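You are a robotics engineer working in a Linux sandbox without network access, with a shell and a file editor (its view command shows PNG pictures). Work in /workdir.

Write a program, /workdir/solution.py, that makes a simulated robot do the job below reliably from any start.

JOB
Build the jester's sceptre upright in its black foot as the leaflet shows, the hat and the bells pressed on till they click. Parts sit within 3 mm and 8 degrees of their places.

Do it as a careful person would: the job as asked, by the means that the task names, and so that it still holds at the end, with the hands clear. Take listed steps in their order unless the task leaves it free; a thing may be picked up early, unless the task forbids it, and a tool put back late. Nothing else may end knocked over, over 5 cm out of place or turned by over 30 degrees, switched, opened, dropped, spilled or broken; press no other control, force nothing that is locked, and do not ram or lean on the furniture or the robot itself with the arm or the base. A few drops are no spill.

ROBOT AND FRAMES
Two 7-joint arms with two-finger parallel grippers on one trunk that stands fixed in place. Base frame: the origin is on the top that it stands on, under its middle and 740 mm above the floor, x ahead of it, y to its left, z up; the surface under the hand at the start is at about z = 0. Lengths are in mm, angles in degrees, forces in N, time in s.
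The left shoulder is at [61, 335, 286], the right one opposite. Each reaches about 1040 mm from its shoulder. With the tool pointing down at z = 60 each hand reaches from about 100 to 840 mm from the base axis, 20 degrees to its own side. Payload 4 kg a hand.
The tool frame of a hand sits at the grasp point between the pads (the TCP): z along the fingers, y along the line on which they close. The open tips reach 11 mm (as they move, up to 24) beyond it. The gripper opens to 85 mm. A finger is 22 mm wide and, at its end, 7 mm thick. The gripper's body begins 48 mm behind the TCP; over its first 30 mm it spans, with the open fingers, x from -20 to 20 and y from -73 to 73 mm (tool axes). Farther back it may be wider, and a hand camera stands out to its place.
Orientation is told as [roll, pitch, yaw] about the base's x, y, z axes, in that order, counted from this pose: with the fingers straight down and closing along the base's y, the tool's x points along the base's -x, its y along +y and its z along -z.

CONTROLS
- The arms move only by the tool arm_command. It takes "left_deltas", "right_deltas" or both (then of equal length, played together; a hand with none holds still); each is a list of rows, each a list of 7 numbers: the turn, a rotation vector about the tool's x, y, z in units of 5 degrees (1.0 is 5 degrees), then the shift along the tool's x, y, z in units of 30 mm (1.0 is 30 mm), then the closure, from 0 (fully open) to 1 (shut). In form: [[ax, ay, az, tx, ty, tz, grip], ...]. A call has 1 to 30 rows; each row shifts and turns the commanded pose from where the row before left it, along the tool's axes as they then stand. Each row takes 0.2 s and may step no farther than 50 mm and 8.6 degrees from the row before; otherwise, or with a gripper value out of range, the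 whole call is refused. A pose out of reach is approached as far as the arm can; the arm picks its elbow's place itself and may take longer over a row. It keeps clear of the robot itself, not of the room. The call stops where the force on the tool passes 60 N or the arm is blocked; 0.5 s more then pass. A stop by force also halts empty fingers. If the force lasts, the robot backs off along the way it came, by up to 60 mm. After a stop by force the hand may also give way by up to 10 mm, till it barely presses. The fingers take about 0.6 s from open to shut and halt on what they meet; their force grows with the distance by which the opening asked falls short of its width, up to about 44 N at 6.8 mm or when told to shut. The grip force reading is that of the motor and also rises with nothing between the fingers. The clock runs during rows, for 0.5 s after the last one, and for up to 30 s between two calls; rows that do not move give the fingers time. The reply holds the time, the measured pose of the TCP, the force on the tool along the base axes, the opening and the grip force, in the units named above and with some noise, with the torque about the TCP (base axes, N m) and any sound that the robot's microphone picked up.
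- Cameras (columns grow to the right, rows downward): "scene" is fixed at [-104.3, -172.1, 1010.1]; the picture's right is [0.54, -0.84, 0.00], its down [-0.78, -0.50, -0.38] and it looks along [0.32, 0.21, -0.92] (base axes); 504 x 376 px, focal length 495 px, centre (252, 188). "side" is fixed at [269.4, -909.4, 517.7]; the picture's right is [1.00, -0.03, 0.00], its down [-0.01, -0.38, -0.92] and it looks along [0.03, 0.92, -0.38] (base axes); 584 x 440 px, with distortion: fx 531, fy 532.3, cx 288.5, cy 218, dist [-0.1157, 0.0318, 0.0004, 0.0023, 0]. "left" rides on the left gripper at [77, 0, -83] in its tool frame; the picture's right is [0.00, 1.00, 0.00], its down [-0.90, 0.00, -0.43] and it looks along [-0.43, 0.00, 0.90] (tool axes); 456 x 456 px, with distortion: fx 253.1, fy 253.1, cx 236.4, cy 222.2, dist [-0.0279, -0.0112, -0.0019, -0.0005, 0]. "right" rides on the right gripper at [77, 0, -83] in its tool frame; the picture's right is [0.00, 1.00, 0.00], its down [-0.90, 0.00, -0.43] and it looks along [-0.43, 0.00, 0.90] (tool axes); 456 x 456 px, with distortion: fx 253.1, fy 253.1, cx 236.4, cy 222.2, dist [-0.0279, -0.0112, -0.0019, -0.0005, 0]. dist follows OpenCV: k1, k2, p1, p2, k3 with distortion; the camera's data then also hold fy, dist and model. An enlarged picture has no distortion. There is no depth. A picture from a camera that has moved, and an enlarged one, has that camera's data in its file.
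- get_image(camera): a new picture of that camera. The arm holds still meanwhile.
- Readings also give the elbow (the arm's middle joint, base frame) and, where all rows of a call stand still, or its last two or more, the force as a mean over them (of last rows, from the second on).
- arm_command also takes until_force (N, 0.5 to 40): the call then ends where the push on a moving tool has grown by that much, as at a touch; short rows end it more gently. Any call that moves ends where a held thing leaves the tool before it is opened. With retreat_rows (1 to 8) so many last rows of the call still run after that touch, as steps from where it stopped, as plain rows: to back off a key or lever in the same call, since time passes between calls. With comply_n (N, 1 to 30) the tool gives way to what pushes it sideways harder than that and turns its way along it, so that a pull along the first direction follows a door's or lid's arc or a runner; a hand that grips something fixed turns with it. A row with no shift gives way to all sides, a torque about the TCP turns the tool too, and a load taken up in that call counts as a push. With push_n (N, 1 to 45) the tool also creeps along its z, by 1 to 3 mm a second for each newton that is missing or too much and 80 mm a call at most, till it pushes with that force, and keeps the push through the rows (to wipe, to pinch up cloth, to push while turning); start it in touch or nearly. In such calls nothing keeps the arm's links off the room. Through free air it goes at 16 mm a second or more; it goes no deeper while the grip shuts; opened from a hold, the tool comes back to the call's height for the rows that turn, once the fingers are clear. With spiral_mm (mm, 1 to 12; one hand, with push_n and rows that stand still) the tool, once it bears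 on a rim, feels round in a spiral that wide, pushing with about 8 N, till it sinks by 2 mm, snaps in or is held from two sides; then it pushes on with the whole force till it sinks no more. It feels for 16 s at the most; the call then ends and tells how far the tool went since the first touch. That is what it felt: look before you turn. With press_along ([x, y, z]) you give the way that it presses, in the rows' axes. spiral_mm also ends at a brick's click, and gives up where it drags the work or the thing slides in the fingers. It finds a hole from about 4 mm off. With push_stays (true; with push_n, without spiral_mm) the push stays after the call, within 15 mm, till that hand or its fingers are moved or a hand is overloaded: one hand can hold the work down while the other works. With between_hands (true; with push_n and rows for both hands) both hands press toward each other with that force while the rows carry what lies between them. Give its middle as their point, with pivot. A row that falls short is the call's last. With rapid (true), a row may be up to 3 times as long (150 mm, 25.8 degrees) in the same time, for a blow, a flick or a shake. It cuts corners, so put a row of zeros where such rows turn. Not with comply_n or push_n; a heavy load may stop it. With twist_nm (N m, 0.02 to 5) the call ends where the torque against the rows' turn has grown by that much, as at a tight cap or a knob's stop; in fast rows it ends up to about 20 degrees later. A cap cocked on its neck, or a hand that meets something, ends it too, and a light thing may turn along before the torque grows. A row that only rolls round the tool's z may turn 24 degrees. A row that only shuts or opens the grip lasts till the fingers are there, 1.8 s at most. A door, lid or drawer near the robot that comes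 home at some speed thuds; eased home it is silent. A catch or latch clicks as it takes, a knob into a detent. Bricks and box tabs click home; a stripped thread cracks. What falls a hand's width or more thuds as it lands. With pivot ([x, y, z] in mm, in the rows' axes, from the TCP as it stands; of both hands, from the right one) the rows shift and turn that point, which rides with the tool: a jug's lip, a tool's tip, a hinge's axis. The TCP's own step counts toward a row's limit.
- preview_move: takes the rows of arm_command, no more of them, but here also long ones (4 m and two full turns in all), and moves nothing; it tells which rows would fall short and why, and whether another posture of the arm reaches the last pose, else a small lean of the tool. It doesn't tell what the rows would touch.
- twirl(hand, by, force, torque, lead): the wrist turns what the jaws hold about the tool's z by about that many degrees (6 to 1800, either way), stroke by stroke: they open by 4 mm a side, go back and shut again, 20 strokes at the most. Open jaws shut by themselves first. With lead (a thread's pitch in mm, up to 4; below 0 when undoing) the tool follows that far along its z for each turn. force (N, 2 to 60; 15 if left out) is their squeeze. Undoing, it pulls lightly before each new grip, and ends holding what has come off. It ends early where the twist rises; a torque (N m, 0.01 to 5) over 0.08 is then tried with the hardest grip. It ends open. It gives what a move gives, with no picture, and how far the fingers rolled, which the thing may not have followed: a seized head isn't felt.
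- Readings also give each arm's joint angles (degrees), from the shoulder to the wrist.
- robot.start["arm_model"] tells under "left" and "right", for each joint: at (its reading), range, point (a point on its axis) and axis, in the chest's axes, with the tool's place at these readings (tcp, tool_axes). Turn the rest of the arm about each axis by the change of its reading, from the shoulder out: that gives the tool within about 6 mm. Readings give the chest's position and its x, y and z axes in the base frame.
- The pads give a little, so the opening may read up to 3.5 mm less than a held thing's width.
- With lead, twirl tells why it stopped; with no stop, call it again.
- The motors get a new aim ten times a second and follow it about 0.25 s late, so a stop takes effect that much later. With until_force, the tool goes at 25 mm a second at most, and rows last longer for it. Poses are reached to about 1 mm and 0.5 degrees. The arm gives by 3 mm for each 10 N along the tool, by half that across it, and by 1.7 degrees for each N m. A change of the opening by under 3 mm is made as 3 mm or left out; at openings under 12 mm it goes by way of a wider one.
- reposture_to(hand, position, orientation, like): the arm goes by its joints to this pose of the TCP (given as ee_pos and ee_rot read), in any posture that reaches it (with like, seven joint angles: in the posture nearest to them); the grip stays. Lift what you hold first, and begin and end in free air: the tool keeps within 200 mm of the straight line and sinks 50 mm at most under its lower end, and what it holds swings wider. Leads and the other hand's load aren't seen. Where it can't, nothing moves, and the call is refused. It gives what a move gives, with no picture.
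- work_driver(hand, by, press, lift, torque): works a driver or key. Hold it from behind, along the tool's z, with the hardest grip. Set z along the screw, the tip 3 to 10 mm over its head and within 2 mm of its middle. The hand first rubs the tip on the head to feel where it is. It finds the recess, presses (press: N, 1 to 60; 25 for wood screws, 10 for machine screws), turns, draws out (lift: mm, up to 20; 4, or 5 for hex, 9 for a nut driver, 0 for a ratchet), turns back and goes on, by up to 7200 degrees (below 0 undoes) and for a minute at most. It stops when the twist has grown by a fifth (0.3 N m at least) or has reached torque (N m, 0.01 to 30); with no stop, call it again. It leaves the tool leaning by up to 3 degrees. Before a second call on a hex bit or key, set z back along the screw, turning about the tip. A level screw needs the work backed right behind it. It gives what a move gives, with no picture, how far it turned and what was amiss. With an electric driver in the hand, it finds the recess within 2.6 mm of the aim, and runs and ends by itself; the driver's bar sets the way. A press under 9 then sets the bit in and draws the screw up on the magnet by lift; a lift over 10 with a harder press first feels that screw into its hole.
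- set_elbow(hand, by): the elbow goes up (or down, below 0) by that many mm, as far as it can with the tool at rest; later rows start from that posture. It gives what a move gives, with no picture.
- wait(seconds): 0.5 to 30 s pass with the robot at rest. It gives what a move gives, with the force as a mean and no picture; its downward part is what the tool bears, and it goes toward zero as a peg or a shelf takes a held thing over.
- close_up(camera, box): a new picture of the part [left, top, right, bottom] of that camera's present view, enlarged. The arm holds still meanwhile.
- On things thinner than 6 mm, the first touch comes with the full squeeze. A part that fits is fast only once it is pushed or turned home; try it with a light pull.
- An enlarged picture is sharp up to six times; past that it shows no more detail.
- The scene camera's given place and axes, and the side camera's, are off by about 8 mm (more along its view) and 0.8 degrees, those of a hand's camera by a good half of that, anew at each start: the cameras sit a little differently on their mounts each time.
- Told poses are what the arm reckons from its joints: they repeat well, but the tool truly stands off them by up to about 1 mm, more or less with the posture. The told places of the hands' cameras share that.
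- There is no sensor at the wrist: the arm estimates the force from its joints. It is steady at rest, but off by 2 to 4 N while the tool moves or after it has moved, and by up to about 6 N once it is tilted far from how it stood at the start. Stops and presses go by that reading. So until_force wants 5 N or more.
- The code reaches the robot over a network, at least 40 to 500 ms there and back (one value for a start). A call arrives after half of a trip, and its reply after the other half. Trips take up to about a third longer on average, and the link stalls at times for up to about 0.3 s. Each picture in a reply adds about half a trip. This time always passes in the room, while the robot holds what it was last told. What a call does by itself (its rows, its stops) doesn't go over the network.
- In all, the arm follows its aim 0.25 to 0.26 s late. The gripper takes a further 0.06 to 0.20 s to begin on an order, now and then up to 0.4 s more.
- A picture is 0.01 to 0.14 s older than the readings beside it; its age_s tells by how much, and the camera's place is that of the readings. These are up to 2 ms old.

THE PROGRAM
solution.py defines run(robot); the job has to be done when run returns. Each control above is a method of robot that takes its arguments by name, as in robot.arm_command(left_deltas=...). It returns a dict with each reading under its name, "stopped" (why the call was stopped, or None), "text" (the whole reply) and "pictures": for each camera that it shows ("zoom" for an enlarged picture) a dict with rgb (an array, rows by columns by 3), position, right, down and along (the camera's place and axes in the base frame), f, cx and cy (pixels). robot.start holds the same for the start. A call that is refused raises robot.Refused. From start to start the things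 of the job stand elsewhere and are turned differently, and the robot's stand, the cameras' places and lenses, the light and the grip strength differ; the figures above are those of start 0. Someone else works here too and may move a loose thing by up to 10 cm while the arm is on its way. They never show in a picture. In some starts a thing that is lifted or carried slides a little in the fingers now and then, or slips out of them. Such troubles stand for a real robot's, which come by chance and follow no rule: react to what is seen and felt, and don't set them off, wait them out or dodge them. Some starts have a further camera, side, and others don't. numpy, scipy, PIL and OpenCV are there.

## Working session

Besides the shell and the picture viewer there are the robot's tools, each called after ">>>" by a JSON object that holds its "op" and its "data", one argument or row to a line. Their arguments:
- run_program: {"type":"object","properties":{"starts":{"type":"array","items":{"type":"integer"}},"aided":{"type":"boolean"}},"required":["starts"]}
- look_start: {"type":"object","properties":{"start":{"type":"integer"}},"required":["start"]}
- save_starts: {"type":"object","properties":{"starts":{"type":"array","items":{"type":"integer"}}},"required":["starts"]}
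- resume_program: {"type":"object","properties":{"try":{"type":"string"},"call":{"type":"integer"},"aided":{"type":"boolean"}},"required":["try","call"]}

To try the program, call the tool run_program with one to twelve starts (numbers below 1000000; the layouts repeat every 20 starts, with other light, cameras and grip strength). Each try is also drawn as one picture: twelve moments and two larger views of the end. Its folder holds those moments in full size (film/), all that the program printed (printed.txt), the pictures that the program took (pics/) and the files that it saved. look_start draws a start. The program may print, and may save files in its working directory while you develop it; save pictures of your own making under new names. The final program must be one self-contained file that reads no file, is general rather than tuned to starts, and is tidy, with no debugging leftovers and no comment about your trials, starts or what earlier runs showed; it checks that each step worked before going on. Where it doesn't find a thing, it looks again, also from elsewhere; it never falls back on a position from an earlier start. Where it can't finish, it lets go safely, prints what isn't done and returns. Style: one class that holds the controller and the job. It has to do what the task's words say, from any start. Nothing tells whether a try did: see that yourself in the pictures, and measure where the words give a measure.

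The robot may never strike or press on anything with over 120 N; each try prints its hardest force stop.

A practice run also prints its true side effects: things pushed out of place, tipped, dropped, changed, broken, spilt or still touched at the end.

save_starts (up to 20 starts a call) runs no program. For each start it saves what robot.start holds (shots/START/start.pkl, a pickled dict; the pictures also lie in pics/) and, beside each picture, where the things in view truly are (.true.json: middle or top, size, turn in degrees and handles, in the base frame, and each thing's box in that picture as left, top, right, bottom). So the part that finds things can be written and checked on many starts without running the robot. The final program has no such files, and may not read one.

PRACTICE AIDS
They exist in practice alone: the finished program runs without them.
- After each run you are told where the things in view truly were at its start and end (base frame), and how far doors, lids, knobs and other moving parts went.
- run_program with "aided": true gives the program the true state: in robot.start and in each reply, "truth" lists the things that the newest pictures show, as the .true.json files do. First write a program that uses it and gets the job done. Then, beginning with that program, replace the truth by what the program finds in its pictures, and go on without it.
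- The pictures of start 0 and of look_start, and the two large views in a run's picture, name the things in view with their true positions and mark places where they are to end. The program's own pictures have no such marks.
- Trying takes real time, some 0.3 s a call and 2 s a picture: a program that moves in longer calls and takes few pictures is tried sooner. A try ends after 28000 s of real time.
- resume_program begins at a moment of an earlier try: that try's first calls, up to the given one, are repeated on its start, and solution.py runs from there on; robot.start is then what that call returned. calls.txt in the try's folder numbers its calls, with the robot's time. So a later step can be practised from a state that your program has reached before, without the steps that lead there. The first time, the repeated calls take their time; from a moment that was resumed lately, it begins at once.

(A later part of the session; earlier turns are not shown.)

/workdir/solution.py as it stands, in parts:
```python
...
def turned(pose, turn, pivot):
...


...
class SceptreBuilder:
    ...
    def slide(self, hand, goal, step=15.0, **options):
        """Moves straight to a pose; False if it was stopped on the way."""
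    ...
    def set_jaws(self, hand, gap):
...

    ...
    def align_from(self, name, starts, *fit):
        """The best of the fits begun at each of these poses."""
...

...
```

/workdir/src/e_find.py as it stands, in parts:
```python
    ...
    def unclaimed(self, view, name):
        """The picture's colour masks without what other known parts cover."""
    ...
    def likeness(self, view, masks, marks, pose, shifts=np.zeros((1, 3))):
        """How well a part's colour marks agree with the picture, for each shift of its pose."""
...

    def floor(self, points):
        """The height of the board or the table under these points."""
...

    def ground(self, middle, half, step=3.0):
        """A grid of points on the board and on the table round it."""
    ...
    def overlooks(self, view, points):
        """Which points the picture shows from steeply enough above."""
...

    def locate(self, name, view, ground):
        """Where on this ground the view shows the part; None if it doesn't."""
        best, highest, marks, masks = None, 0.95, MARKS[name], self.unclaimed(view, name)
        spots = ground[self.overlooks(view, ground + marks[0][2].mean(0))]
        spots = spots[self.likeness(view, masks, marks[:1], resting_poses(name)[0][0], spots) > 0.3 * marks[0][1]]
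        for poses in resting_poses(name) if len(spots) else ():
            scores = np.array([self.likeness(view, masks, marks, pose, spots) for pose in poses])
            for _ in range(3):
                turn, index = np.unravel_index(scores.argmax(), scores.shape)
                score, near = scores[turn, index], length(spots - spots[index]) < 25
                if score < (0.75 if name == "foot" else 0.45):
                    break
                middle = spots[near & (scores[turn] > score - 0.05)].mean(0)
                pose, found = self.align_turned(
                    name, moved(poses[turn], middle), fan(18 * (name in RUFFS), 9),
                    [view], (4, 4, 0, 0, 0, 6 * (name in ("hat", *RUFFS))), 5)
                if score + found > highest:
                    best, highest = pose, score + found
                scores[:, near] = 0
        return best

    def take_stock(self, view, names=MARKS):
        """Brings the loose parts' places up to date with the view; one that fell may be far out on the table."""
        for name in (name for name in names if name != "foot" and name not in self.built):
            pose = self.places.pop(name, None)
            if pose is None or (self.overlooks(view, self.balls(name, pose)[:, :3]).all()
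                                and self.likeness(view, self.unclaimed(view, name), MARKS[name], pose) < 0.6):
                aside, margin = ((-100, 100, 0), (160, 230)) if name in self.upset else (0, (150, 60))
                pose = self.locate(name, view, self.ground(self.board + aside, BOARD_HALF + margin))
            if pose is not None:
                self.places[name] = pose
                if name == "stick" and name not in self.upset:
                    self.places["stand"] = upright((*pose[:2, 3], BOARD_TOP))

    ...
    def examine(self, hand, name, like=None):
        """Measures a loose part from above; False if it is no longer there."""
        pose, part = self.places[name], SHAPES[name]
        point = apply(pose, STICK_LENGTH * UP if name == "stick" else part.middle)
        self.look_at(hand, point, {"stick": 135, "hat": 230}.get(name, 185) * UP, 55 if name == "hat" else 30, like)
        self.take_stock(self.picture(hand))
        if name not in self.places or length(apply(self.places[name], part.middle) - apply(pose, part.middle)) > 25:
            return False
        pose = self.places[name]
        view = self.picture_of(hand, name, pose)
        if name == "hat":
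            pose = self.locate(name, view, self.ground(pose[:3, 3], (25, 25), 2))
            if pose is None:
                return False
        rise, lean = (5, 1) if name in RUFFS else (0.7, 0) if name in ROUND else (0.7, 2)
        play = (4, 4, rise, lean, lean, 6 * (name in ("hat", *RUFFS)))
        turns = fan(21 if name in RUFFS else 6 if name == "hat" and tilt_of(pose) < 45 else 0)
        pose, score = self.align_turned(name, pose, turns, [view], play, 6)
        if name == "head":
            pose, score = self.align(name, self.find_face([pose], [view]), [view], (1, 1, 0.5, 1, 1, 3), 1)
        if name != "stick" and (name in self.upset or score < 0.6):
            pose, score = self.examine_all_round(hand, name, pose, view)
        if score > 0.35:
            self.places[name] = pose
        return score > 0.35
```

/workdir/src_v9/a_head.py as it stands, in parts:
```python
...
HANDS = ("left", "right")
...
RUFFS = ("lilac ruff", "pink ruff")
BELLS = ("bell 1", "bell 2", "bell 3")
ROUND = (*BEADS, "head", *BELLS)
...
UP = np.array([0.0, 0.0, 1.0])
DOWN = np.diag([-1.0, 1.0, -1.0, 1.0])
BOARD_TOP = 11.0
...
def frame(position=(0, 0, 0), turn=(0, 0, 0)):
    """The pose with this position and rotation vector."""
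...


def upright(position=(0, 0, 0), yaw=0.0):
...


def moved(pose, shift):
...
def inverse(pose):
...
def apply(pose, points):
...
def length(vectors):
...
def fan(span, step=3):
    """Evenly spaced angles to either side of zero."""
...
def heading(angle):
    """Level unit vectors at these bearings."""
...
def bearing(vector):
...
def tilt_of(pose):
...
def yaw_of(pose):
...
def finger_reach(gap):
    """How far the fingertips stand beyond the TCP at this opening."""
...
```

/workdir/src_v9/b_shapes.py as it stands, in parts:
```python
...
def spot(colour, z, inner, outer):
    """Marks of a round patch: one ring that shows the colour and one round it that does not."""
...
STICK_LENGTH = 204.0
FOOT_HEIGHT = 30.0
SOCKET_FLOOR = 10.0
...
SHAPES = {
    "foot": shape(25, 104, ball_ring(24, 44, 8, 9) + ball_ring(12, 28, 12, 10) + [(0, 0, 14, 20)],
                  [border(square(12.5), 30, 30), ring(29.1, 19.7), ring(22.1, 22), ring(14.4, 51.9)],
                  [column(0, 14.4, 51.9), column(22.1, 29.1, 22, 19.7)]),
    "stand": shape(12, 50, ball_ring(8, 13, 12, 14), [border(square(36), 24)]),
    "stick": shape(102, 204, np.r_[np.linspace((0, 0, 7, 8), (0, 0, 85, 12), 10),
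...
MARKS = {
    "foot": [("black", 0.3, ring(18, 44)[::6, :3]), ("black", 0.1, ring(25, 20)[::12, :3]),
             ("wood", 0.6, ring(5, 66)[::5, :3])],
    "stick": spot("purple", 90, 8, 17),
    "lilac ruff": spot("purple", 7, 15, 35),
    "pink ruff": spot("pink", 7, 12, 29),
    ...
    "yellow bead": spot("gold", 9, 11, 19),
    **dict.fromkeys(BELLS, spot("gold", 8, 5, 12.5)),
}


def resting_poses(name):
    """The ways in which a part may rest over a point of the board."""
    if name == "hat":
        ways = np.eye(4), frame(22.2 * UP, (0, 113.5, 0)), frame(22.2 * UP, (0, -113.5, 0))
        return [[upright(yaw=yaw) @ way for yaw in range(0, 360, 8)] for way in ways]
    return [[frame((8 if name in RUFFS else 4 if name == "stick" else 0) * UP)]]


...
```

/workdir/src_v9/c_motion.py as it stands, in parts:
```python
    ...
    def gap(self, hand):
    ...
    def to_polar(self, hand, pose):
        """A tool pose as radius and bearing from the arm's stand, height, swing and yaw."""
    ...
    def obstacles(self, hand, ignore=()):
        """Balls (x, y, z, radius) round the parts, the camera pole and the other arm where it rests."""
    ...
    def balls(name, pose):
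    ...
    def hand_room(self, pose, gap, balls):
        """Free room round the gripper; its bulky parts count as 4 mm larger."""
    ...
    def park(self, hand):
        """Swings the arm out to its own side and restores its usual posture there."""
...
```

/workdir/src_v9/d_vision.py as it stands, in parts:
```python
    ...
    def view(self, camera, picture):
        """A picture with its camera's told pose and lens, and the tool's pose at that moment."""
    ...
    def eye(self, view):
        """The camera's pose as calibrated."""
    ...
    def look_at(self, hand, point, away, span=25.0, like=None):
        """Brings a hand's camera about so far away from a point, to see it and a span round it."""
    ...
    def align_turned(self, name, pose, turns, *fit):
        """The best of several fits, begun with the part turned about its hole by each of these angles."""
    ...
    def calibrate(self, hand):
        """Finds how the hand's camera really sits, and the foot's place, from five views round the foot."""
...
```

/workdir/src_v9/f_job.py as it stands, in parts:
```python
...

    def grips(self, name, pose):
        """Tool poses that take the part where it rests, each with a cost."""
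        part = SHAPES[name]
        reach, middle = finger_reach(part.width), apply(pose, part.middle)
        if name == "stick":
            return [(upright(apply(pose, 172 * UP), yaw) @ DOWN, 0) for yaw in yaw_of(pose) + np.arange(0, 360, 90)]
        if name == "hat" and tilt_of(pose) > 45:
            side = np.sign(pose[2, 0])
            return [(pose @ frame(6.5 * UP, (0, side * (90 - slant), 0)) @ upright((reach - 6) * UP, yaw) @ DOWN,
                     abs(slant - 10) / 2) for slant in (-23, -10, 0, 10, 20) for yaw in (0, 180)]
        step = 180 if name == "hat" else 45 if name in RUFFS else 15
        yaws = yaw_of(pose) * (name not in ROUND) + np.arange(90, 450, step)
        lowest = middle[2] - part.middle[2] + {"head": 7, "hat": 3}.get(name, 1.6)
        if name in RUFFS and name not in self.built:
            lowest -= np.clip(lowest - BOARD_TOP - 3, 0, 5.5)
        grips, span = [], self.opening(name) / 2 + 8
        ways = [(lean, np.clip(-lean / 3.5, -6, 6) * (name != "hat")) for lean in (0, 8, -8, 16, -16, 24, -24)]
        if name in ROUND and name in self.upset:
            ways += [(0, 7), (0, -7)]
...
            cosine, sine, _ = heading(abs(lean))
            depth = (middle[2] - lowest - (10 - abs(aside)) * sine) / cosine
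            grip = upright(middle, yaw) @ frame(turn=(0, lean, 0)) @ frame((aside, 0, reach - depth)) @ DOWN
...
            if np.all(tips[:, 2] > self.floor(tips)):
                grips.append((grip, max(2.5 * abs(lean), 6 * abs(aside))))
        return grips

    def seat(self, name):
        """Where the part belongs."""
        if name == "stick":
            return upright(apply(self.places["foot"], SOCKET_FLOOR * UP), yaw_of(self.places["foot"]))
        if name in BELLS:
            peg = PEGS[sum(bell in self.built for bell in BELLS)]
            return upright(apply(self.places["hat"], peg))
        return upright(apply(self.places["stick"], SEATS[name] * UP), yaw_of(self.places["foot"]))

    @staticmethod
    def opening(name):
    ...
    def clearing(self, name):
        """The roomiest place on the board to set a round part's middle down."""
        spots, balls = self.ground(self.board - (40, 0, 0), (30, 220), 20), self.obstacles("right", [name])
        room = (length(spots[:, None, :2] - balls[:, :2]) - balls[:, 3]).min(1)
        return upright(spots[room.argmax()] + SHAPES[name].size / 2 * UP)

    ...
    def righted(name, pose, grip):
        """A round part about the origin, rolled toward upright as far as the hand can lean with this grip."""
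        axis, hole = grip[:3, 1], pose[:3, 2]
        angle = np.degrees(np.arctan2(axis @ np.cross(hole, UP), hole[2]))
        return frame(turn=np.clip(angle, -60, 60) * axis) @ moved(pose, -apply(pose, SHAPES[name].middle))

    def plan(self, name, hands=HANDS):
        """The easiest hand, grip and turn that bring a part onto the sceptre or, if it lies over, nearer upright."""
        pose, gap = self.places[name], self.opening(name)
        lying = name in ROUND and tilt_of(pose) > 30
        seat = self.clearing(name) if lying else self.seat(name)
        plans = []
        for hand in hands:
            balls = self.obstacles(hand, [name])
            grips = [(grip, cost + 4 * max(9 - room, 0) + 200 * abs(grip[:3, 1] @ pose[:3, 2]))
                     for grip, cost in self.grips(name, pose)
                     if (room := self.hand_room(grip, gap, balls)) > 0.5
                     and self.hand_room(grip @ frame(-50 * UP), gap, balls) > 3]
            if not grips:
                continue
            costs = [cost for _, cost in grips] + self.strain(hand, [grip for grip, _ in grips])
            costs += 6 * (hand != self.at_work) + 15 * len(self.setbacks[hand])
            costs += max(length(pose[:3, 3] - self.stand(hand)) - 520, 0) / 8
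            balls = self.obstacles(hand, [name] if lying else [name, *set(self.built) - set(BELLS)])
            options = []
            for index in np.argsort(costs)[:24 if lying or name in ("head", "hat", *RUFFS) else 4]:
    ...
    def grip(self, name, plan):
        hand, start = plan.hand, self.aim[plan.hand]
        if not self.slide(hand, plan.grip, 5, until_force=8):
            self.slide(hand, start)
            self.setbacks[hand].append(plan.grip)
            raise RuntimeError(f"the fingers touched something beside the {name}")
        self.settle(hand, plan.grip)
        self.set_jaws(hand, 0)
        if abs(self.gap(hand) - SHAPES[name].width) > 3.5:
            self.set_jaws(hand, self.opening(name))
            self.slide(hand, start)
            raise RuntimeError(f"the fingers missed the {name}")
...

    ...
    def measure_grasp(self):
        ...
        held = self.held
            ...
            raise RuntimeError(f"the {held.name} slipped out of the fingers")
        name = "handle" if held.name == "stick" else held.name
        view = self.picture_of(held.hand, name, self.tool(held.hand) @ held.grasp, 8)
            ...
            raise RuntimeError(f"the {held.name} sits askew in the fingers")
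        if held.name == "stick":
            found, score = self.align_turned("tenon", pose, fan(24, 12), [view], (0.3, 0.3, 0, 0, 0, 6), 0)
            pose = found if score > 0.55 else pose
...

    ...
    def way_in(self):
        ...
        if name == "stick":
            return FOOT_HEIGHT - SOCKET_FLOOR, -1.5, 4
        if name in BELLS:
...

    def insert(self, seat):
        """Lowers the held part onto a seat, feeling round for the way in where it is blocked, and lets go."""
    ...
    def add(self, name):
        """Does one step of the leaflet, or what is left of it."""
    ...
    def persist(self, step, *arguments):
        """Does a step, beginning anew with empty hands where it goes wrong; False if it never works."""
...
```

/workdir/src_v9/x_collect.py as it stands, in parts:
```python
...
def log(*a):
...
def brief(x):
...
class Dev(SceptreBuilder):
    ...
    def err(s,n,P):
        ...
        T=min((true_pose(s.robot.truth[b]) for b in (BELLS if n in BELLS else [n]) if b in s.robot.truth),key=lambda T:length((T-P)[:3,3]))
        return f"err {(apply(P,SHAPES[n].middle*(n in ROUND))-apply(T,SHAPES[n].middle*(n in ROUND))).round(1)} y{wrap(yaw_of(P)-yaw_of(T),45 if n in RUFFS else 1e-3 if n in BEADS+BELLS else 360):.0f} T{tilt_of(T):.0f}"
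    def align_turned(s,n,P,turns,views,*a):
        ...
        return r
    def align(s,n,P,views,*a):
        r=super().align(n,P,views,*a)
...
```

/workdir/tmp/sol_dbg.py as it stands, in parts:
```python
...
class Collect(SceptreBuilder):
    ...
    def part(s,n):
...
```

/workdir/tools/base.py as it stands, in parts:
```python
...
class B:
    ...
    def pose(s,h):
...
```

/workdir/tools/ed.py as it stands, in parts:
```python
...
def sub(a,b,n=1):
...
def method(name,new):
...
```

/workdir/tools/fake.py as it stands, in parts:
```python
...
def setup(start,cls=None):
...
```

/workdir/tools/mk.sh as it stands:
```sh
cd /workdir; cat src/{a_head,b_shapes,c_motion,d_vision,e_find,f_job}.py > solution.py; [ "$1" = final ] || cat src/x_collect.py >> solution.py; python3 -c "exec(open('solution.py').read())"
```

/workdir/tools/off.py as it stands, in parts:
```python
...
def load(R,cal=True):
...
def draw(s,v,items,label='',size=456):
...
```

```bash
cd /workdir && export OMP_NUM_THREADS=1 OPENBLAS_NUM_THREADS=1 && python3 - <<'EOF'
import sys;sys.path.insert(0,'tools')
from ed import *
sub('''def resting_poses(name):
    """The ways in which a part may rest over a point of the board."""
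    if name == "hat":
        ways = np.eye(4), frame(22.2 * UP, (0, 113.5, 0)), frame(22.2 * UP, (0, -113.5, 0))
        return [[upright(yaw=yaw) @ way for yaw in range(0, 360, 8)] for way in ways]
    return [[frame((8 if name in RUFFS else 4 if name == "stick" else 0) * UP)]]
''','''def is_fallen_stick(name, pose):
    return name == "stick" and tilt_of(pose) > 30


def marks_of(name, pose):
    return STRIPES if is_fallen_stick(name, pose) else MARKS[name]


def resting_poses(name, upset):
    """The ways in which a part may rest over a point of the board, each in all its turns that look different."""
    def all_round(*ways):
        return [[upright(yaw=yaw) @ way for yaw in range(0, 360, 8)] for way in ways]

    if name == "hat":
        return all_round(np.eye(4), frame(22.2 * UP, (0, 113.5, 0)), frame(22.2 * UP, (0, -113.5, 0)))
    if name == "stick":
        return [[frame(4 * UP)]] + all_round(frame((-87.5, 0, 8.5), (0, 88, 0))) * upset
    return [[frame(8 * (name in RUFFS) * UP)]]
''')
sub('''    **dict.fromkeys(BELLS, spot("gold", 8, 5, 12.5)),
}
''','''    **dict.fromkeys(BELLS, spot("gold", 8, 5, 12.5)),
}
STRIPES = [("purple", 0.25, np.linspace((0, -7, 86), (0, 7, 87), 6)),
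           *((colour, weight, np.linspace((0, aside, 23), (0, aside, 84), 16))
             for colour in ("purple", "gold") for weight, aside in ((0.9, 0), (-0.3, 15), (-0.3, -15)))]
''')
sub('''        best, highest, marks, masks = None, 0.95, MARKS[name], self.unclaimed(view, name)
        spots = ground[self.overlooks(view, ground + marks[0][2].mean(0))]
        spots = spots[self.likeness(view, masks, marks[:1], resting_poses(name)[0][0], spots) > 0.3 * marks[0][1]]
        for poses in resting_poses(name) if len(spots) else ():
            scores = np.array([self.likeness(view, masks, marks, pose, spots) for pose in poses])
''','''        best, highest, masks = None, 0.95, self.unclaimed(view, name)
        for poses in resting_poses(name, name in self.upset):
            marks = marks_of(name, poses[0])
            spots = ground[self.overlooks(view, ground + apply(poses[0], marks[0][2].mean(0)))]
            spots = spots[self.likeness(view, masks, marks[:1], poses[0], spots) > 0.3 * marks[0][1]]
            if len(spots) == 0:
                continue
            scores = np.array([self.likeness(view, masks, marks, pose, spots) for pose in poses])
''')
sub('''[view], (4, 4, 0, 0, 0, 6 * (name in ("hat", *RUFFS))), 5)''','''[view], (4, 4, 0, 0, 0, 6 * (name in RUFFS or len(poses) > 1)), 5)''')
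sub('''            if pose is None or (self.overlooks(view, self.balls(name, pose)[:, :3]).all()
                                and self.likeness(view, self.unclaimed(view, name), MARKS[name], pose) < 0.6):
''','''            if pose is None or (self.overlooks(view, self.balls(name, pose)[:, :3]).all()
                                and self.likeness(view, self.unclaimed(view, name), marks_of(name, pose), pose) < 0.6):
''')
sub('''        point = apply(pose, STICK_LENGTH * UP if name == "stick" else part.middle)
        self.look_at(hand, point, {"stick": 135, "hat": 230}.get(name, 185) * UP, 55 if name == "hat" else 30, like)
''','''        tall = name == "stick" and not is_fallen_stick(name, pose)
        away, span = (135, 30) if tall else (230, 55) if name in ("stick", "hat") else (185, 30)
        self.look_at(hand, apply(pose, STICK_LENGTH * UP if tall else part.middle), away * UP, span, like)
''')
sub('''        if name != "stick" and (name in self.upset or score < 0.6):''','''        if not tall and (name in self.upset or score < 0.6):''')
EOF
cat > tmp/mk156.py <<'EOF'
exec(open('/workdir/tools/off.py').read())
f,s=setup(16);R='runs/036_start156/pics/'
def pic(n,cam,kind='zoom'):
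    j=json.load(open(f'{R}{n}_{kind}.json'));j['rgb']=cv2.imread(f'{R}{n}_{kind}.png')[...,::-1].copy()
    return s.view(cam,j)
s.cameras={h:pic('000',h,h) for h in HANDS}
s.places={'foot':upright((298,-70,11))};s.board=apply(s.places['foot'],(45,0,-11))
it=iter('025 028 032 037 040 049 052 056 061 064'.split())
s.look_at=lambda *a,**k:None;s.picture_of=lambda h,*a:pic(next(it),h)
for h in HANDS: s.calibrate(h);print(s.correction[h][:3,3],brief(s.places['foot']))
for n in('068','072'): s.take_stock(pic(n,'right'))
print({k:brief(v) for k,v in s.places.items()})
pickle.dump(([('',None,SimpleNamespace(camera='right'),{},dict(s.places),s.correction,None)],None,s.cameras),open('runs/036_start156/data.pkl','wb'))
s.upset.add('stick');ims=[];s.reply['right_finger_gap']=30
for n in '068 102 105 109 112 116 119'.split():
    v=pic(n,'right');s.places.pop('stick',None);t=time.time();s.take_stock(v,['stick']);P=s.places.get('stick')
    print(n,round(time.time()-t,1),P is not None and (apply(P,102*UP).round(),bearing(P[:3,2]).round(),tilt_of(P).round(),s.likeness(v,s.unclaimed(v,'stick'),marks_of('stick',P),P)))
    ims.append(draw(s,v,[('stick',P)] if P is not None else [],n))
cv2.imwrite('tmp/a.png',np.vstack([np.hstack(ims[:3]),np.hstack(ims[3:6])]))
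EOF
python3 tmp/mk156.py
```

```text
[ 0.72  1.73 -0.2 ] (298.9,-71.3,11.0 y-0.1 t0.0)
[-0.35 -0.03 -0.72] (298.9,-69.9,11.0 y-0.1 t0.0)
{'foot': '(298.9,-69.9,11.0 y-0.1 t0.0)', 'stand': '(418.6,-285.1,11.0 y0.0 t0.0)', 'stick': '(418.6,-285.1,15.0 y0.0 t0.0)', 'lilac ruff': '(408.9,40.1,19.0 y-0.2 t0.0)', 'pink ruff': '(399.0,130.2,19.0 y-0.1 t0.0)', 'head': '(409.1,-70.1,11.0 y-0.0 t0.0)', 'hat': '(404.0,-156.1,33.2 y4.3 t113.5)', 'green bead': '(263.6,37.2,11.0 y0.0 t0.0)', 'red bead': '(344.4,38.8,11.0 y0.0 t0.0)', 'yellow bead': '(275.7,127.3,11.0 y0.0 t0.0)', 'bell 1': '(253.5,-277.2,11.0 y0.0 t0.0)', 'bell 2': '(344.8,-205.2,11.0 y0.0 t0.0)', 'bell 3': '(286.4,-217.9,11.0 y0.0 t0.0)'}
068 0.3 (array([ 419., -285.,  117.]), np.float64(1.0), np.float64(0.0), array([0.83]))
102 0.6 (array([ 336., -115.,   23.]), np.float64(50.0), np.float64(88.0), array([0.98]))
105 0.3 False
109 0.6 (array([ 335., -114.,   23.]), np.float64(49.0), np.float64(88.0), array([1.04]))
112 0.6 (array([ 336., -115.,   23.]), np.float64(50.0), np.float64(88.0), array([0.99]))
116 0.2 False
119 0.6 (array([ 336., -115.,   23.]), np.float64(50.0), np.float64(88.0), array([0.98]))
```

View /workdir/tmp/a.png

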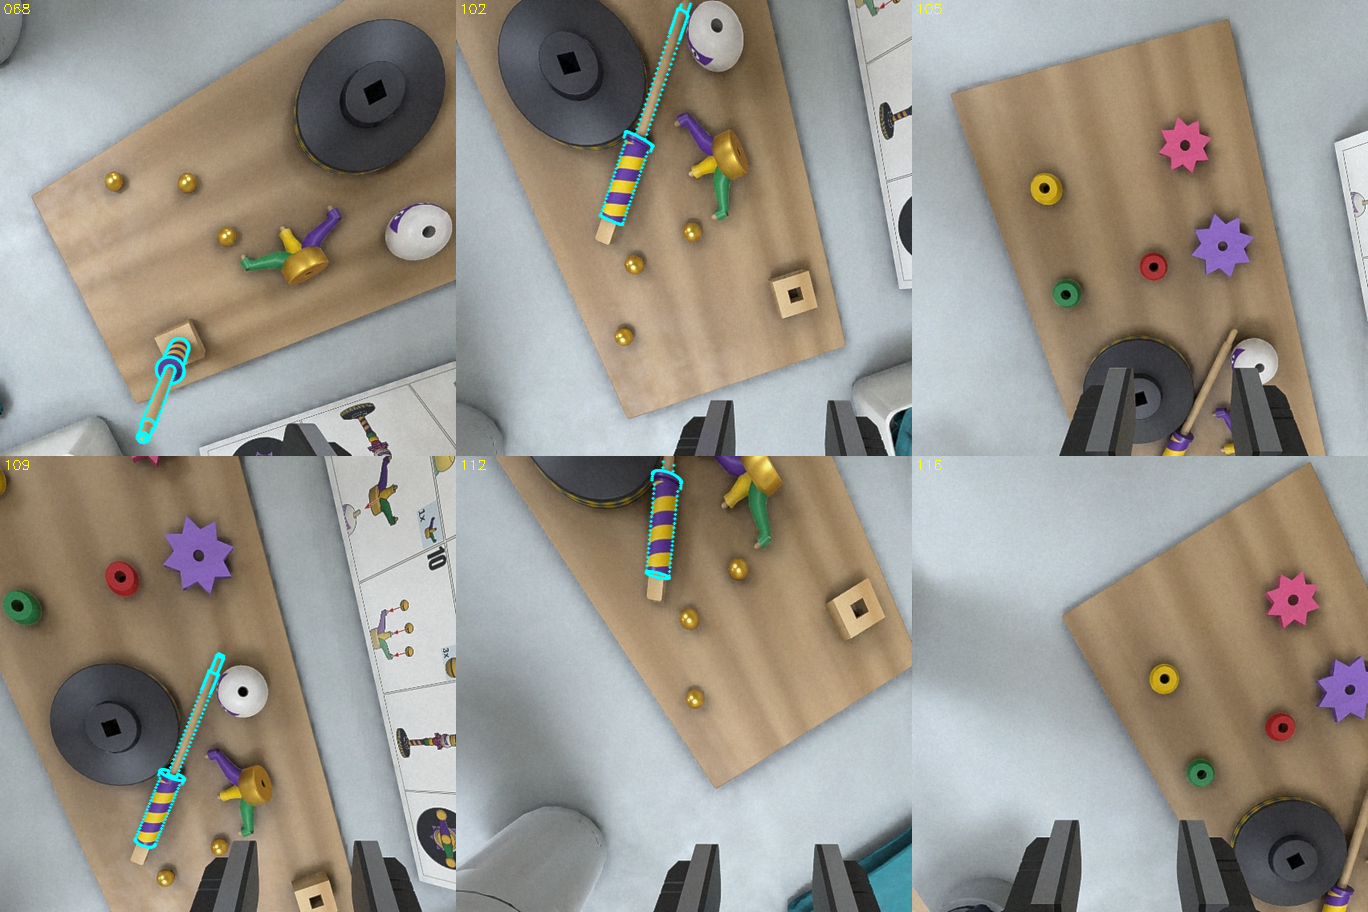

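```bash
cd /workdir && export OMP_NUM_THREADS=1 OPENBLAS_NUM_THREADS=1 && python3 - <<'EOF'
import sys;sys.path.insert(0,'tools')
from ed import *
sub('''            spots = spots[self.likeness(view, masks, marks[:1], poses[0], spots) > 0.3 * marks[0][1]]
''','''            hints = [self.likeness(view, masks, marks[:1], pose, spots) for pose in poses[::12]]
            spots = spots[np.max(hints, 0) > 0.3 * marks[0][1]]
''')
sub('''        if name == "stick":
            return [(upright(apply(pose, 172 * UP), yaw)''','''        if is_fallen_stick(name, pose):
            along = upright(yaw=bearing(pose[:3, 2])) @ frame(turn=(0, tilt_of(pose) - 90, 0))
            return [(moved(along, apply(pose, at * UP)) @ frame(turn=(0, slant, 0))
                     @ upright((0, 0, reach - 6.5 + slant / 12), yaw) @ DOWN, abs(at - 70) / 3 + slant / 2)
                    for at, slant, yaw in product((40, 55, 68, 112, 135, 160), (0, 15, 30), (0, 180))]
        if name == "stick":
            return [(upright(apply(pose, 172 * UP), yaw)''')
sub('''to set a round part's middle down."""''','''to set a part down, as the pose of its middle."""''')
sub('''"""A round part about the origin, rolled toward upright as far as the hand can lean with this grip."""
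        axis, hole = grip[:3, 1], pose[:3, 2]
''','''"""A part about the origin, rolled toward upright with this grip: the stick all the way, others by a step."""
        axis, hole, most = grip[:3, 1], pose[:3, 2], 180 if name == "stick" else 60
''')
sub("np.clip(angle, -60, 60) * axis","np.clip(angle, -most, most) * axis")
sub("lying = name in ROUND and tilt_of(pose) > 30",'''lying = name in ("stick", *ROUND) and tilt_of(pose) > 30''')
sub("if abs(self.gap(hand) - SHAPES[name].width) > 3.5:","if not SHAPES[name].width - 3.5 < self.gap(hand) < self.opening(name) - 7.5:")
sub('''name = "handle" if held.name == "stick" else held.name''','''name = "handle" if held.name == "stick" and tilt_of(held.grasp) > 150 else held.name''')
sub('''        if held.name == "stick":
            found, score = self.align_turned("tenon", pose, fan(24, 12), [view]''','''        if name == "handle":
            turns = fan(45, 9) if "stick" in self.upset else fan(24, 12)
            found, score = self.align_turned("tenon", pose, turns, [view]''')
sub("return FOOT_HEIGHT - SOCKET_FLOOR, -1.5, 4","return FOOT_HEIGHT - SOCKET_FLOOR, -5 if name in self.upset else -1.5, 4")
EOF
cat > tmp/s1.py <<'EOF'
exec(open('/workdir/tools/off.py').read())
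s,data=load('036_start156',False);d=data[0];s.places=dict(d[4]);s.board=apply(s.places['foot'],(45,0,-11));s.upset={'stick'}
for h in HANDS: s.park(h)
s.at_work='right'
print(brief(s.clearing('stick')))
rng=np.random.default_rng(0);k=0
P=upright((326,-126,11),50)@frame((-87.5,0,8.5),(0,88,0))
while k<25:
    s.places['stick']=P;b=s.balls('stick',P);o=s.obstacles('right',['stick'])
    if k==0 or (length(b[:,None,:3]-o[:,:3])-b[:,3:]-o[:,3]).min()>-2:
        k+=1
        try:
            p=s.plan('stick');g=inverse(P)@p.grip
            print(apply(P,87*UP).round(),bearing(P[:3,2]).round(),p.hand,round(p.cost),'at',apply(g,(0,0,20)).round(),'camx',g[2,0].round(2),s.to_polar(p.hand,p.goal).round(),brief(p.rest))
        except RuntimeError as e: print(apply(P,87*UP).round(),bearing(P[:3,2]).round(),e)
    P=upright((rng.uniform(230,440),rng.uniform(-340,60),11),rng.uniform(0,360))@frame((-87.5,0,8.5),(0,88,0))
EOF
python3 tmp/s1.py
```

```text
(313.9,-290.0,113.0 y0.0 t0.0)
[ 326. -126.   23.] 50.0 left 32 at [ 1.  0. 40.] camx 0.97 [660. -69.  56. -13. -74. 170.] (313.9,-290.0,11.0 y-10.0 t0.0)
[ 363. -232.   23.] 15.0 left 48 at [-1.  0. 40.] camx 0.87 [ 668.  -69.   61.   15.  -58. -165.] (313.9,-290.0,11.0 y14.8 t0.0)
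[426. -14.  23.] 1.0 left 30 at [  2.   0. 135.] camx -1.0 [659. -69. 146. -22. -87. -14.] (313.9,-290.0,11.0 y-14.0 t0.0)
[ 301. -280.   23.] 162.0 left 41 at [ 1. -0. 68.] camx 0.97 [659. -66.  84. -63.  41.  57.] (313.9,-290.0,11.0 y-122.9 t0.0)
[ 397. -248.   23.] 19.0 left 43 at [ 1. -0. 40.] camx 0.97 [660. -69.  56. -15. -74. 169.] (313.9,-290.0,11.0 y-11.3 t0.0)
[ 314. -261.   23.] 33.0 left 34 at [ 1.  0. 68.] camx 0.97 [ 664.  -69.   84.    3.  -75. -177.] (313.9,-290.0,11.0 y2.7 t0.0)
[ 432. -192.   23.] -161.0 left 38 at [ 1.  0. 68.] camx 0.97 [ 664.  -69.   84.    5.  -75. -176.] (313.9,-290.0,11.0 y3.9 t0.0)
[ 232. -194.   23.] 28.0 left 23 at [ 1. -0. 68.] camx 0.97 [663. -69.  84.  -2. -75. 178.] (313.9,-290.0,11.0 y-1.7 t0.0)
[ 415. -136.   23.] 124.0 right 60 at [ 1. -0. 40.] camx 0.97 [245.  12.  56. -49. -57. 139.] (313.9,-290.0,11.0 y-41.1 t0.0)
[ 350. -337.   23.] -82.0 right 24 at [  1.  -0. 112.] camx -0.97 [258.  13. 128. -74. -11. -82.] (313.9,-290.0,11.0 y-81.8 t0.0)
[ 383. -305.   23.] 142.0 right 37 at [  2.   0. 135.] camx -1.0 [249.  13. 146. -72. -54. -53.] (313.9,-290.0,11.0 y-52.8 t0.0)
[ 245. -311.   23.] -47.0 left 31 at [  2.   0. 112.] camx 1.0 [659. -69. 123. -27. -86. 163.] (313.9,-290.0,11.0 y-17.2 t0.0)
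[439. -28.  23.] 175.0 left 32 at [ 1.  0. 55.] camx 0.97 [ 666.  -69.   71.   13.  -74. -170.] (313.9,-290.0,11.0 y9.8 t0.0)
[ 253. -177.   23.] 0.0 left 16 at [ 1.  0. 68.] camx 0.97 [ 663.  -69.   84.    0.  -75. -180.] (313.9,-290.0,11.0 y0.1 t0.0)
[377. -11.  23.] -7.0 left 32 at [ 1. -0. 68.] camx 0.97 [661. -69.  84.  -9. -75. 173.] (313.9,-290.0,11.0 y-6.5 t0.0)
[ 350. -303.   23.] 141.0 right 55 at [  2.  -0. 135.] camx -1.0 [249.  13. 146. -73. -53. -54.] (313.9,-290.0,11.0 y-54.1 t0.0)
[ 246. -150.   23.] 154.0 left 26 at [ 1.  0. 68.] camx 0.97 [ 664.  -69.   84.    6.  -75. -176.] (313.9,-290.0,11.0 y4.3 t0.0)
[ 304. -272.   23.] 141.0 left 44 at [ 1.  0. 68.] camx 0.97 [ 665.  -69.   84.    8.  -75. -174.] (313.9,-290.0,11.0 y6.0 t0.0)
[ 235. -274.   23.] -42.0 left 21 at [ 1.  0. 68.] camx 0.97 [ 664.  -69.   84.    4.  -75. -177.] (313.9,-290.0,11.0 y3.0 t0.0)
[ 347. -335.   23.] -103.0 right 25 at [  1.  -0. 112.] camx -0.97 [260.  13. 128. -75.  -2. -88.] (313.9,-290.0,11.0 y-88.3 t0.0)
[ 253. -160.   23.] 142.0 left 28 at [ 1. -0. 68.] camx 0.97 [661. -66.  84. -59.  46.  52.] (313.9,-290.0,11.0 y-127.9 t0.0)
[ 383. -307.   23.] 127.0 right 36 at [  2.  -0. 135.] camx -1.0 [249.  13. 146. -72. -54. -53.] (313.9,-290.0,11.0 y-53.0 t0.0)
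[ 250. -339.   23.] 116.0 left 61 at [-1.  0. 68.] camx -0.87 [667. -69.  89.  12. -59.  11.] (313.9,-290.0,11.0 y11.3 t0.0)
[342.  -4.  23.] 175.0 left 46 at [ 1. -0. 68.] camx 0.97 [660. -66.  84. -62.  43.  55.] (313.9,-290.0,11.0 y-124.9 t0.0)
[ 426. -185.   23.] 59.0 right 36 at [  2.   0. 135.] camx -1.0 [251.  13. 146. -78. -44. -61.] (313.9,-290.0,11.0 y-60.7 t0.0)
```

```bash
cd /workdir && export OMP_NUM_THREADS=1 OPENBLAS_NUM_THREADS=1 && python3 - <<'EOF'
import sys;sys.path.insert(0,'tools')
from ed import *
method('grips','''
    def grips(self, name, pose):
        """Tool poses that take the part where it rests, each with a cost."""
        part = SHAPES[name]
        reach, middle = finger_reach(part.width), apply(pose, part.middle)
        if is_fallen_stick(name, pose):
            along = upright(yaw=bearing(pose[:3, 2])) @ frame(turn=(0, tilt_of(pose) - 90, 0))
            return [(moved(along, apply(pose, at * UP)) @ frame(turn=(0, slant, 0))
                     @ upright((reach - 6.5 + slant / 9) * UP, yaw) @ DOWN, abs(at - 70) / 3 + slant / 2)
                    for at, slant, yaw in product((40, 55, 68, 112, 135, 160), (0, 15, 30), (0, 180))]
        if name == "stick":
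            return [(upright(apply(pose, 172 * UP), yaw) @ DOWN, 0) for yaw in yaw_of(pose) + np.arange(0, 360, 90)]
        if name == "hat" and tilt_of(pose) > 45:
            side = np.sign(pose[2, 0])
            return [(pose @ frame(6.5 * UP, (0, side * (90 - slant), 0)) @ upright((reach - 6) * UP, yaw) @ DOWN,
                     abs(slant - 10) / 2) for slant in (-23, -10, 0, 10, 20) for yaw in (0, 180)]
        step = 180 if name == "hat" else 45 if name in RUFFS else 15
        yaws = yaw_of(pose) * (name not in ROUND) + np.arange(90, 450, step)
        ways = [(lean, np.clip(-lean / 3.5, -6, 6) * (name != "hat")) for lean in (0, 8, -8, 16, -16, 24, -24)]
        if name in ROUND and name in self.upset:
            ways += [(0, 7), (0, -7)]
        lowest = middle[2] - part.middle[2] + {"head": 7, "hat": 3}.get(name, 1.6)
        if name in RUFFS and name not in self.built:
            lowest -= np.clip(lowest - BOARD_TOP - 3, 0, 5.5)
        grips = []
        for yaw, (lean, aside) in product(yaws, ways):
            cosine, sine, _ = heading(abs(lean))
            depth = (middle[2] - lowest - (10 - abs(aside)) * sine) / cosine
            grip = upright(middle, yaw) @ frame(turn=(0, lean, 0)) @ frame((aside, 0, reach - depth)) @ DOWN
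            grips.append((grip, max(2.5 * abs(lean), 6 * abs(aside))))
        return grips

    def clears_floor(self, name, grip):
        """Whether the fingertips stay above board and table while they close on the part."""
        reach, span = finger_reach(SHAPES[name].width), self.opening(name) / 2 + 8
        tips = apply(grip, [*product((-10, 10), (-span, 0, span), (reach, reach - 5, reach - 9))])
        return np.all(tips[:, 2] > self.floor(tips))
''')
sub('''                     if (room := self.hand_room(grip, gap, balls)) > 0.5
''','''                     if self.clears_floor(name, grip) and (room := self.hand_room(grip, gap, balls)) > 0.5
''')
EOF
cat > tmp/s2.py <<'EOF'
exec(open('/workdir/tools/off.py').read())
s,data=load('036_start156',False);d=data[0];s.places=dict(d[4]);s.board=apply(s.places['foot'],(45,0,-11))
P=s.places['hat']
print([(s.clears_floor('hat',g),apply(g,[*product((-10,10),(0,),(finger_reach(36),))])[:,2].min().round(1)) for g,c in s.grips('hat',P)])
EOF
python3 tmp/s2.py
cat > tmp/code5.txt <<'EOF'
s.places.pop('stick',None);s.upset.add('stick')
print(s.built)
print(s.persist(s.add,'stick'))
s.persist(s.draw_back)
EOF
python3 tools/resume.py 036_156 0 < tmp/code5.txt
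```

```text
[(np.True_, np.float64(24.5)), (np.True_, np.float64(24.5)), (np.True_, np.float64(22.4)), (np.True_, np.float64(22.4)), (np.True_, np.float64(21.1)), (np.True_, np.float64(21.1)), (np.True_, np.float64(20.1)), (np.True_, np.float64(20.1)), (np.True_, np.float64(19.4)), (np.True_, np.float64(19.4))]
```

>>> {"op": "resume_program", "data": {
  "try": "036_start156",
  "call": 80,
  "aided": true
}}

```text
start 156: the program ran to its end; ended at 284 s after 97 calls; force stops 0; side effects: none; picture: runs/037_start156/film.png
truly, at the start (base frame, mm): striped stick middle [418.0, -285.0, 117.0], turned -90.0 degrees; green bead middle [263.0, 37.0, 19.0], turned -55.0 degrees; yellow bead middle [275.0, 127.0, 19.0], turned 14.0 degrees; red bead middle [344.0, 39.0, 19.0], turned -55.0 degrees; large lilac ruff middle [408.0, 40.0, 23.0], turned -90.0 degrees; small pink ruff middle [398.0, 130.0, 23.0], turned -90.0 degrees; jester head middle [408.0, -70.0, 30.0], turned -90.0 degrees; jester hat middle [381.0, -157.0, 23.0], turned -86.0 degrees; gold bell middle [286.0, -218.0, 19.0], turned 25.0 degrees; gold bell middle [344.0, -205.0, 19.0], turned -115.0 degrees; gold bell middle [253.0, -277.0, 19.0], turned 17.0 degrees; teal painting t-shirt middle [570.0, -564.0, 36.0], its own corners (two of the hem, then the upper outer ends) [[649.0, -559.0, 5.0], [577.0, -568.0, 5.0], [521.0, -466.0, 5.0], [625.0, -641.0, 5.0]], the middle of its top edge [486.0, -541.0, 9.0], 20% lying open; shirt basket middle [573.0, -555.0, 45.0], turned 90.0 degrees; sceptre leaflet middle [632.0, -109.0, 133.0], turned -90.0 degrees; folded teal t-shirt middle [313.0, -605.0, 31.0], turned -89.0 degrees; folded teal t-shirt middle [323.0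, -601.0, 10.0], turned -91.0 degrees
truly, at the end (base frame, mm): striped stick middle [298.0, -70.0, 123.0], turned -89.0 degrees; green bead middle [263.0, 37.0, 19.0], turned -55.0 degrees; yellow bead middle [275.0, 127.0, 19.0], turned 14.0 degrees; red bead middle [344.0, 39.0, 19.0], turned -55.0 degrees; large lilac ruff middle [408.0, 40.0, 23.0], turned -90.0 degrees; small pink ruff middle [398.0, 130.0, 23.0], turned -90.0 degrees; jester head middle [409.0, -71.0, 30.0], turned -91.0 degrees; jester hat middle [380.0, -156.0, 23.0], turned -85.0 degrees; gold bell middle [286.0, -218.0, 19.0], turned 25.0 degrees; gold bell middle [344.0, -205.0, 19.0], turned -115.0 degrees; gold bell middle [253.0, -277.0, 19.0], turned 17.0 degrees; folded teal t-shirt middle [313.0, -605.0, 31.0], turned -89.0 degrees; folded teal t-shirt middle [323.0, -601.0, 10.0], turned -91.0 degrees; red tape gun middle [187.0, -836.0, 29.0], turned 10.0 degrees; teal painting t-shirt middle [570.0, -564.0, 36.0], its own corners (two of the hem, then the upper outer ends) [[649.0, -559.0, 5.0], [577.0, -568.0, 5.0], [521.0, -466.0, 5.0], [625.0, -641.0, 5.0]], the middle of its top edge [486.0, -541.0, 9.0], 20% lying open
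[]
True
```

```bash
cd /workdir; cut -c1-150 runs/037_start156/log.txt
```

```text
  put_back #3
 add #3 stick
  survey #3 right ['stick']
    locate stick 0 (270.1,-192.6,19.5 y49.7 t88.0) err [-1.304e+02 -1.557e+02  1.000e-01] y-0 T88
  examine #7 left stick (298.9,-158.7,40.2 y-130.3 t167.0)
  park #7 right
    fit stick 2 (270.1,-193.7,19.1 y49.7 t87.8) 0.72 err [-130.4 -156.8   -0.3] y-0 T88
    fit stick 6 (270.0,-193.6,19.4 y49.8 t88.1) 0.65 err [-130.6 -156.7   -0. ] y-0 T88
    fit stick 6 (270.6,-191.0,7.8 y61.6 t80.7) 0.43 err [-130.  -154.1  -11.7] y12 T88
    fit stick 6 (270.0,-193.7,19.4 y69.5 t88.2) 0.65 err [-130.6 -156.7   -0. ] y19 T88
    fit stick 6 (269.6,-194.0,38.3 y56.2 t100.3) 0.36 err [-130.9 -157.    18.9] y6 T88
    fit stick 6 (268.7,-193.6,31.9 y36.4 t96.5) 0.41 err [-131.8 -156.7   12.5] y-14 T88
    fit stick 6 (270.0,-193.7,19.4 y30.2 t88.1) 0.66 err [-130.6 -156.7   -0. ] y-20 T88
    fit stick 6 (275.6,-188.5,-6.2 y43.8 t70.9) 0.29 err [-124.9 -151.6  -25.6] y-6 T88
    fit stick 6 (270.0,-193.7,19.4 y30.2 t88.1) 0.66 err [-130.6 -156.7   -0. ] y-20 T88
    fit stick 6 (270.0,-193.6,19.3 y36.5 t88.1) 0.64 err [-1.306e+02 -1.567e+02 -1.000e-01] y-13 T88
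    fit stick 6 (270.0,-193.7,19.4 y40.1 t88.1) 0.65 err [-130.6 -156.7   -0. ] y-10 T88
    fit stick 6 (268.8,-193.6,31.6 y33.0 t96.3) 0.41 err [-131.8 -156.7   12.2] y-17 T88
    fit stick 6 (268.7,-193.6,31.7 y23.2 t96.4) 0.42 err [-131.8 -156.7   12.3] y-27 T88
    fit stick 6 (270.0,-193.6,19.4 y20.4 t88.1) 0.65 err [-130.6 -156.7   -0. ] y-30 T88
    fit stick 6 (271.3,-191.6,7.4 y27.1 t80.3) 0.40 err [-129.2 -154.7  -12. ] y-23 T88
    fit stick 2 (270.1,-193.8,19.4 y30.2 t88.1) 0.71 err [-130.4 -156.9   -0. ] y-20 T88
    fit stick 7 (269.9,-193.7,19.4 y30.2 t88.1) 0.62 err [-130.6 -156.8   -0. ] y-20 T88
  grip #34 stick  left 60 -169 [ 537.  -62.   40.  -21.   18. -130.]
  put_back #43
  insert #44 (313.9,-290.0,11.0 y-139.2 t0.0)
    fit stick 8 (313.1,-291.4,49.8 y-139.3 t1.0) 0.90 err [ 0.2 -0.9 -1.2] y-12 T1
    fit stick 9 (313.8,-290.6,39.1 y-139.2 t0.4) 0.92 err [ 1.9 -1.1 -1. ] y-12 T1
    fit stick 10 (314.7,-290.2,10.0 y-139.3 t0.1) 0.90 err [ 1.8  0.2 -1. ] y-12 T1
  let_go #59 (313.9,-290.0,11.0 y-139.2 t0.0) 21.0 (314.8,-290.3,10.0 y-139.2 t0.1) 17.6
  examine #61 right stick (313.9,-290.0,183.0 y139.2 t180.0)
  park #61 left
    fit stick 12 (316.2,-287.3,10.9 y-139.2 t0.5) 0.63 err [ 1.2 -0.3 -0.1] y-12 T0
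    fit stick 13 (315.9,-287.2,10.9 y-139.2 t0.5) 0.70 err [ 0.9 -0.2 -0.1] y-12 T0
  grip #72 stick  right 4 0 [ 259.    9.  183.    0.    0. -139.]
    fit handle 14 (315.0,-288.1,71.3 y-139.3 t0.3) 0.89 err [ 0.  -0.1 -0.7] y-12 T0
    fit tenon 14 (315.1,-288.1,71.3 y-125.8 t0.3) 0.90 err [ 0.1 -0.1 -0.7] y1 T0
  measure_sceptre #77 right stick (299.3,-70.1,192.8 y-30.3 t179.6)
    fit foot 15 (299.0,-70.0,11.0 y-0.0 t0.0) 0.97 err [ 1.  0. -0.] y-0 T0
  insert #81 (299.0,-70.0,21.0 y-0.0 t0.0)
    fit handle 16 (299.6,-70.5,60.7 y0.0 t0.2) 0.86 err [ 1.6  0.5 -0.3] y1 T0
    fit tenon 16 (299.4,-70.4,60.7 y-1.0 t0.2) 0.92 err [ 1.4  0.6 -0.3] y0 T0
    fit handle 17 (299.2,-70.1,49.0 y-0.0 t0.1) 0.84 err [ 1.2 -0.1 -0. ] y-0 T0
    fit tenon 17 (299.0,-70.0,49.0 y-0.3 t0.1) 0.90 err [ 1.  0. -0.] y-0 T0
    fit handle 18 (298.9,-70.4,20.7 y0.2 t0.1) 0.84 err [ 0.9 -0.4 -0.3] y-1 T0
    fit tenon 18 (298.9,-70.4,20.7 y9.4 t0.1) 0.28 err [ 0.9 -0.4 -0.3] y8 T0
  let_go #91 (299.0,-70.0,21.0 y-0.0 t0.0) 20.3 (299.0,-70.6,20.7 y0.2 t0.0) 7.7
  inspect #93 stick
    fit stick 19 (298.7,-70.3,20.6 y-0.0 t0.1) 0.80 err [ 0.7 -0.3 -0.4] y-1 T0
  put_back #94
  park #94 right
real 143
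```

View /workdir/runs/037_start156/film.png

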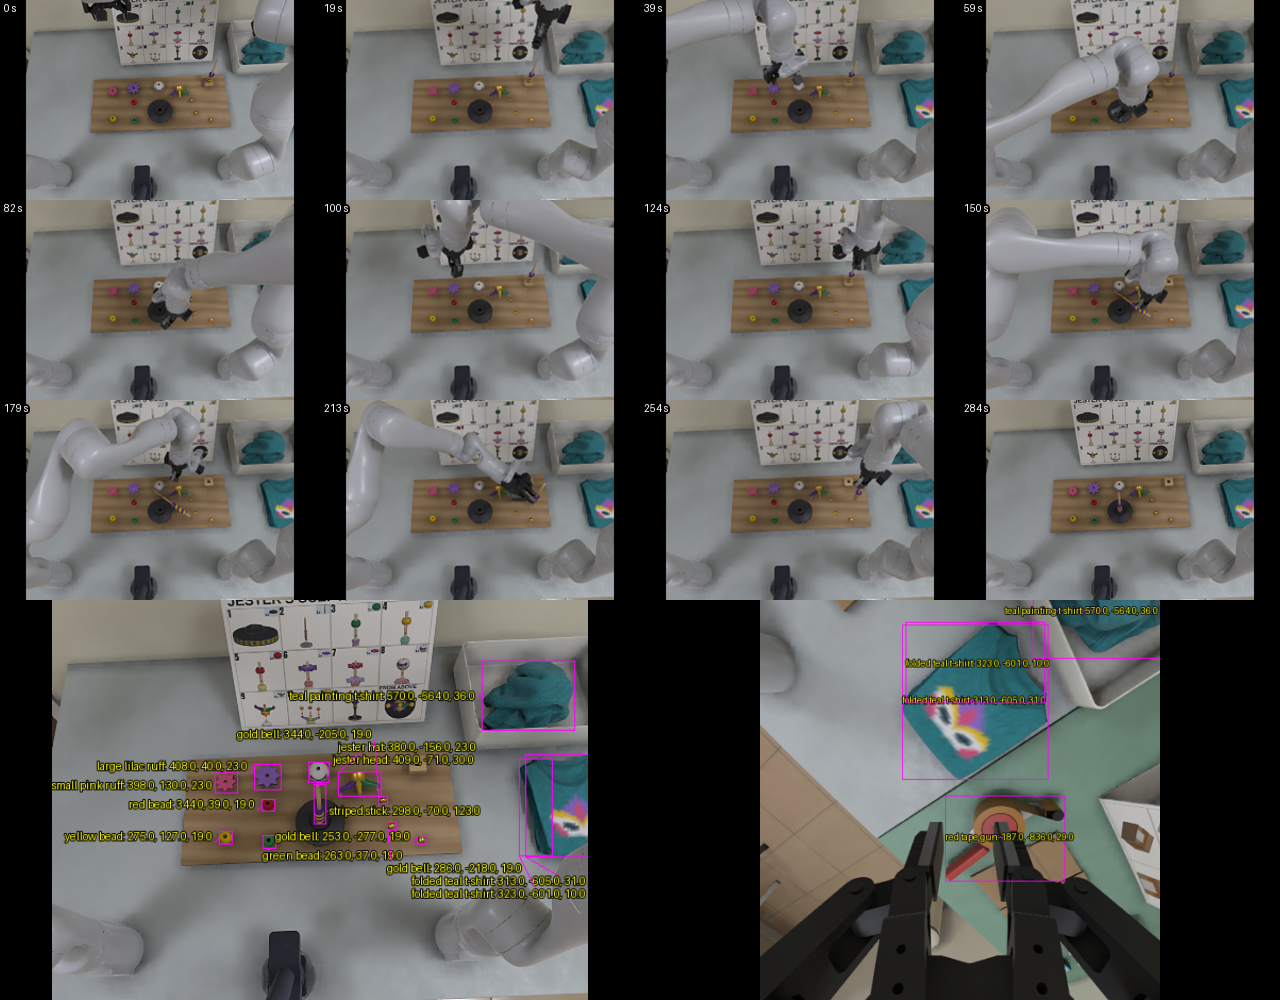

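```bash
cd /workdir && python3 - <<'EOF'
import sys;sys.path.insert(0,'tools')
from ed import *
sub("SHAPES[n].middle*(n in ROUND)","SHAPES[n].middle*(n in ROUND or is_fallen_stick(n,P))",2)
sub('''    def align(s,n,P,views,*a):''','''    def align_from(s,n,P,views,*a):
        s.quiet+=1;r=super().align_from(n,P,views,*a);s.quiet-=1
        if not s.quiet: log('    fit',n,views[-1].id,brief(r[0]),f"{r[1]:.2f}",s.err(n,r[0]))
        return r
    def align(s,n,P,views,*a):''')
EOF
cat > tmp/topple.py <<'EOF'

_grip=Dev.grip
def grip(s,name,plan):
    _grip(s,name,plan)
    if not hasattr(s,'rr'):
        r=s.rr=np.random.default_rng(int(abs(s.correction['left'].sum())*1e6));h=plan.hand
        a,b=s.aim[h][:3,3],s.places['foot'][:3,3];p=a+(b-a)*r.uniform(.25,.8)*(1,1,0)
        s.slide(h,turned(moved(s.aim[h],p-a),r.uniform(6,9)*heading(r.uniform(0,360)),p))
        log('FAIL (practice drop)',name,p.round());s.set_jaws(h,26);s.robot.wait(seconds=1);s.set_jaws(h,0)
Dev.grip=grip
EOF
bash tools/mk.sh && cat tmp/topple.py >> solution.py
```

```text
(no output)
```

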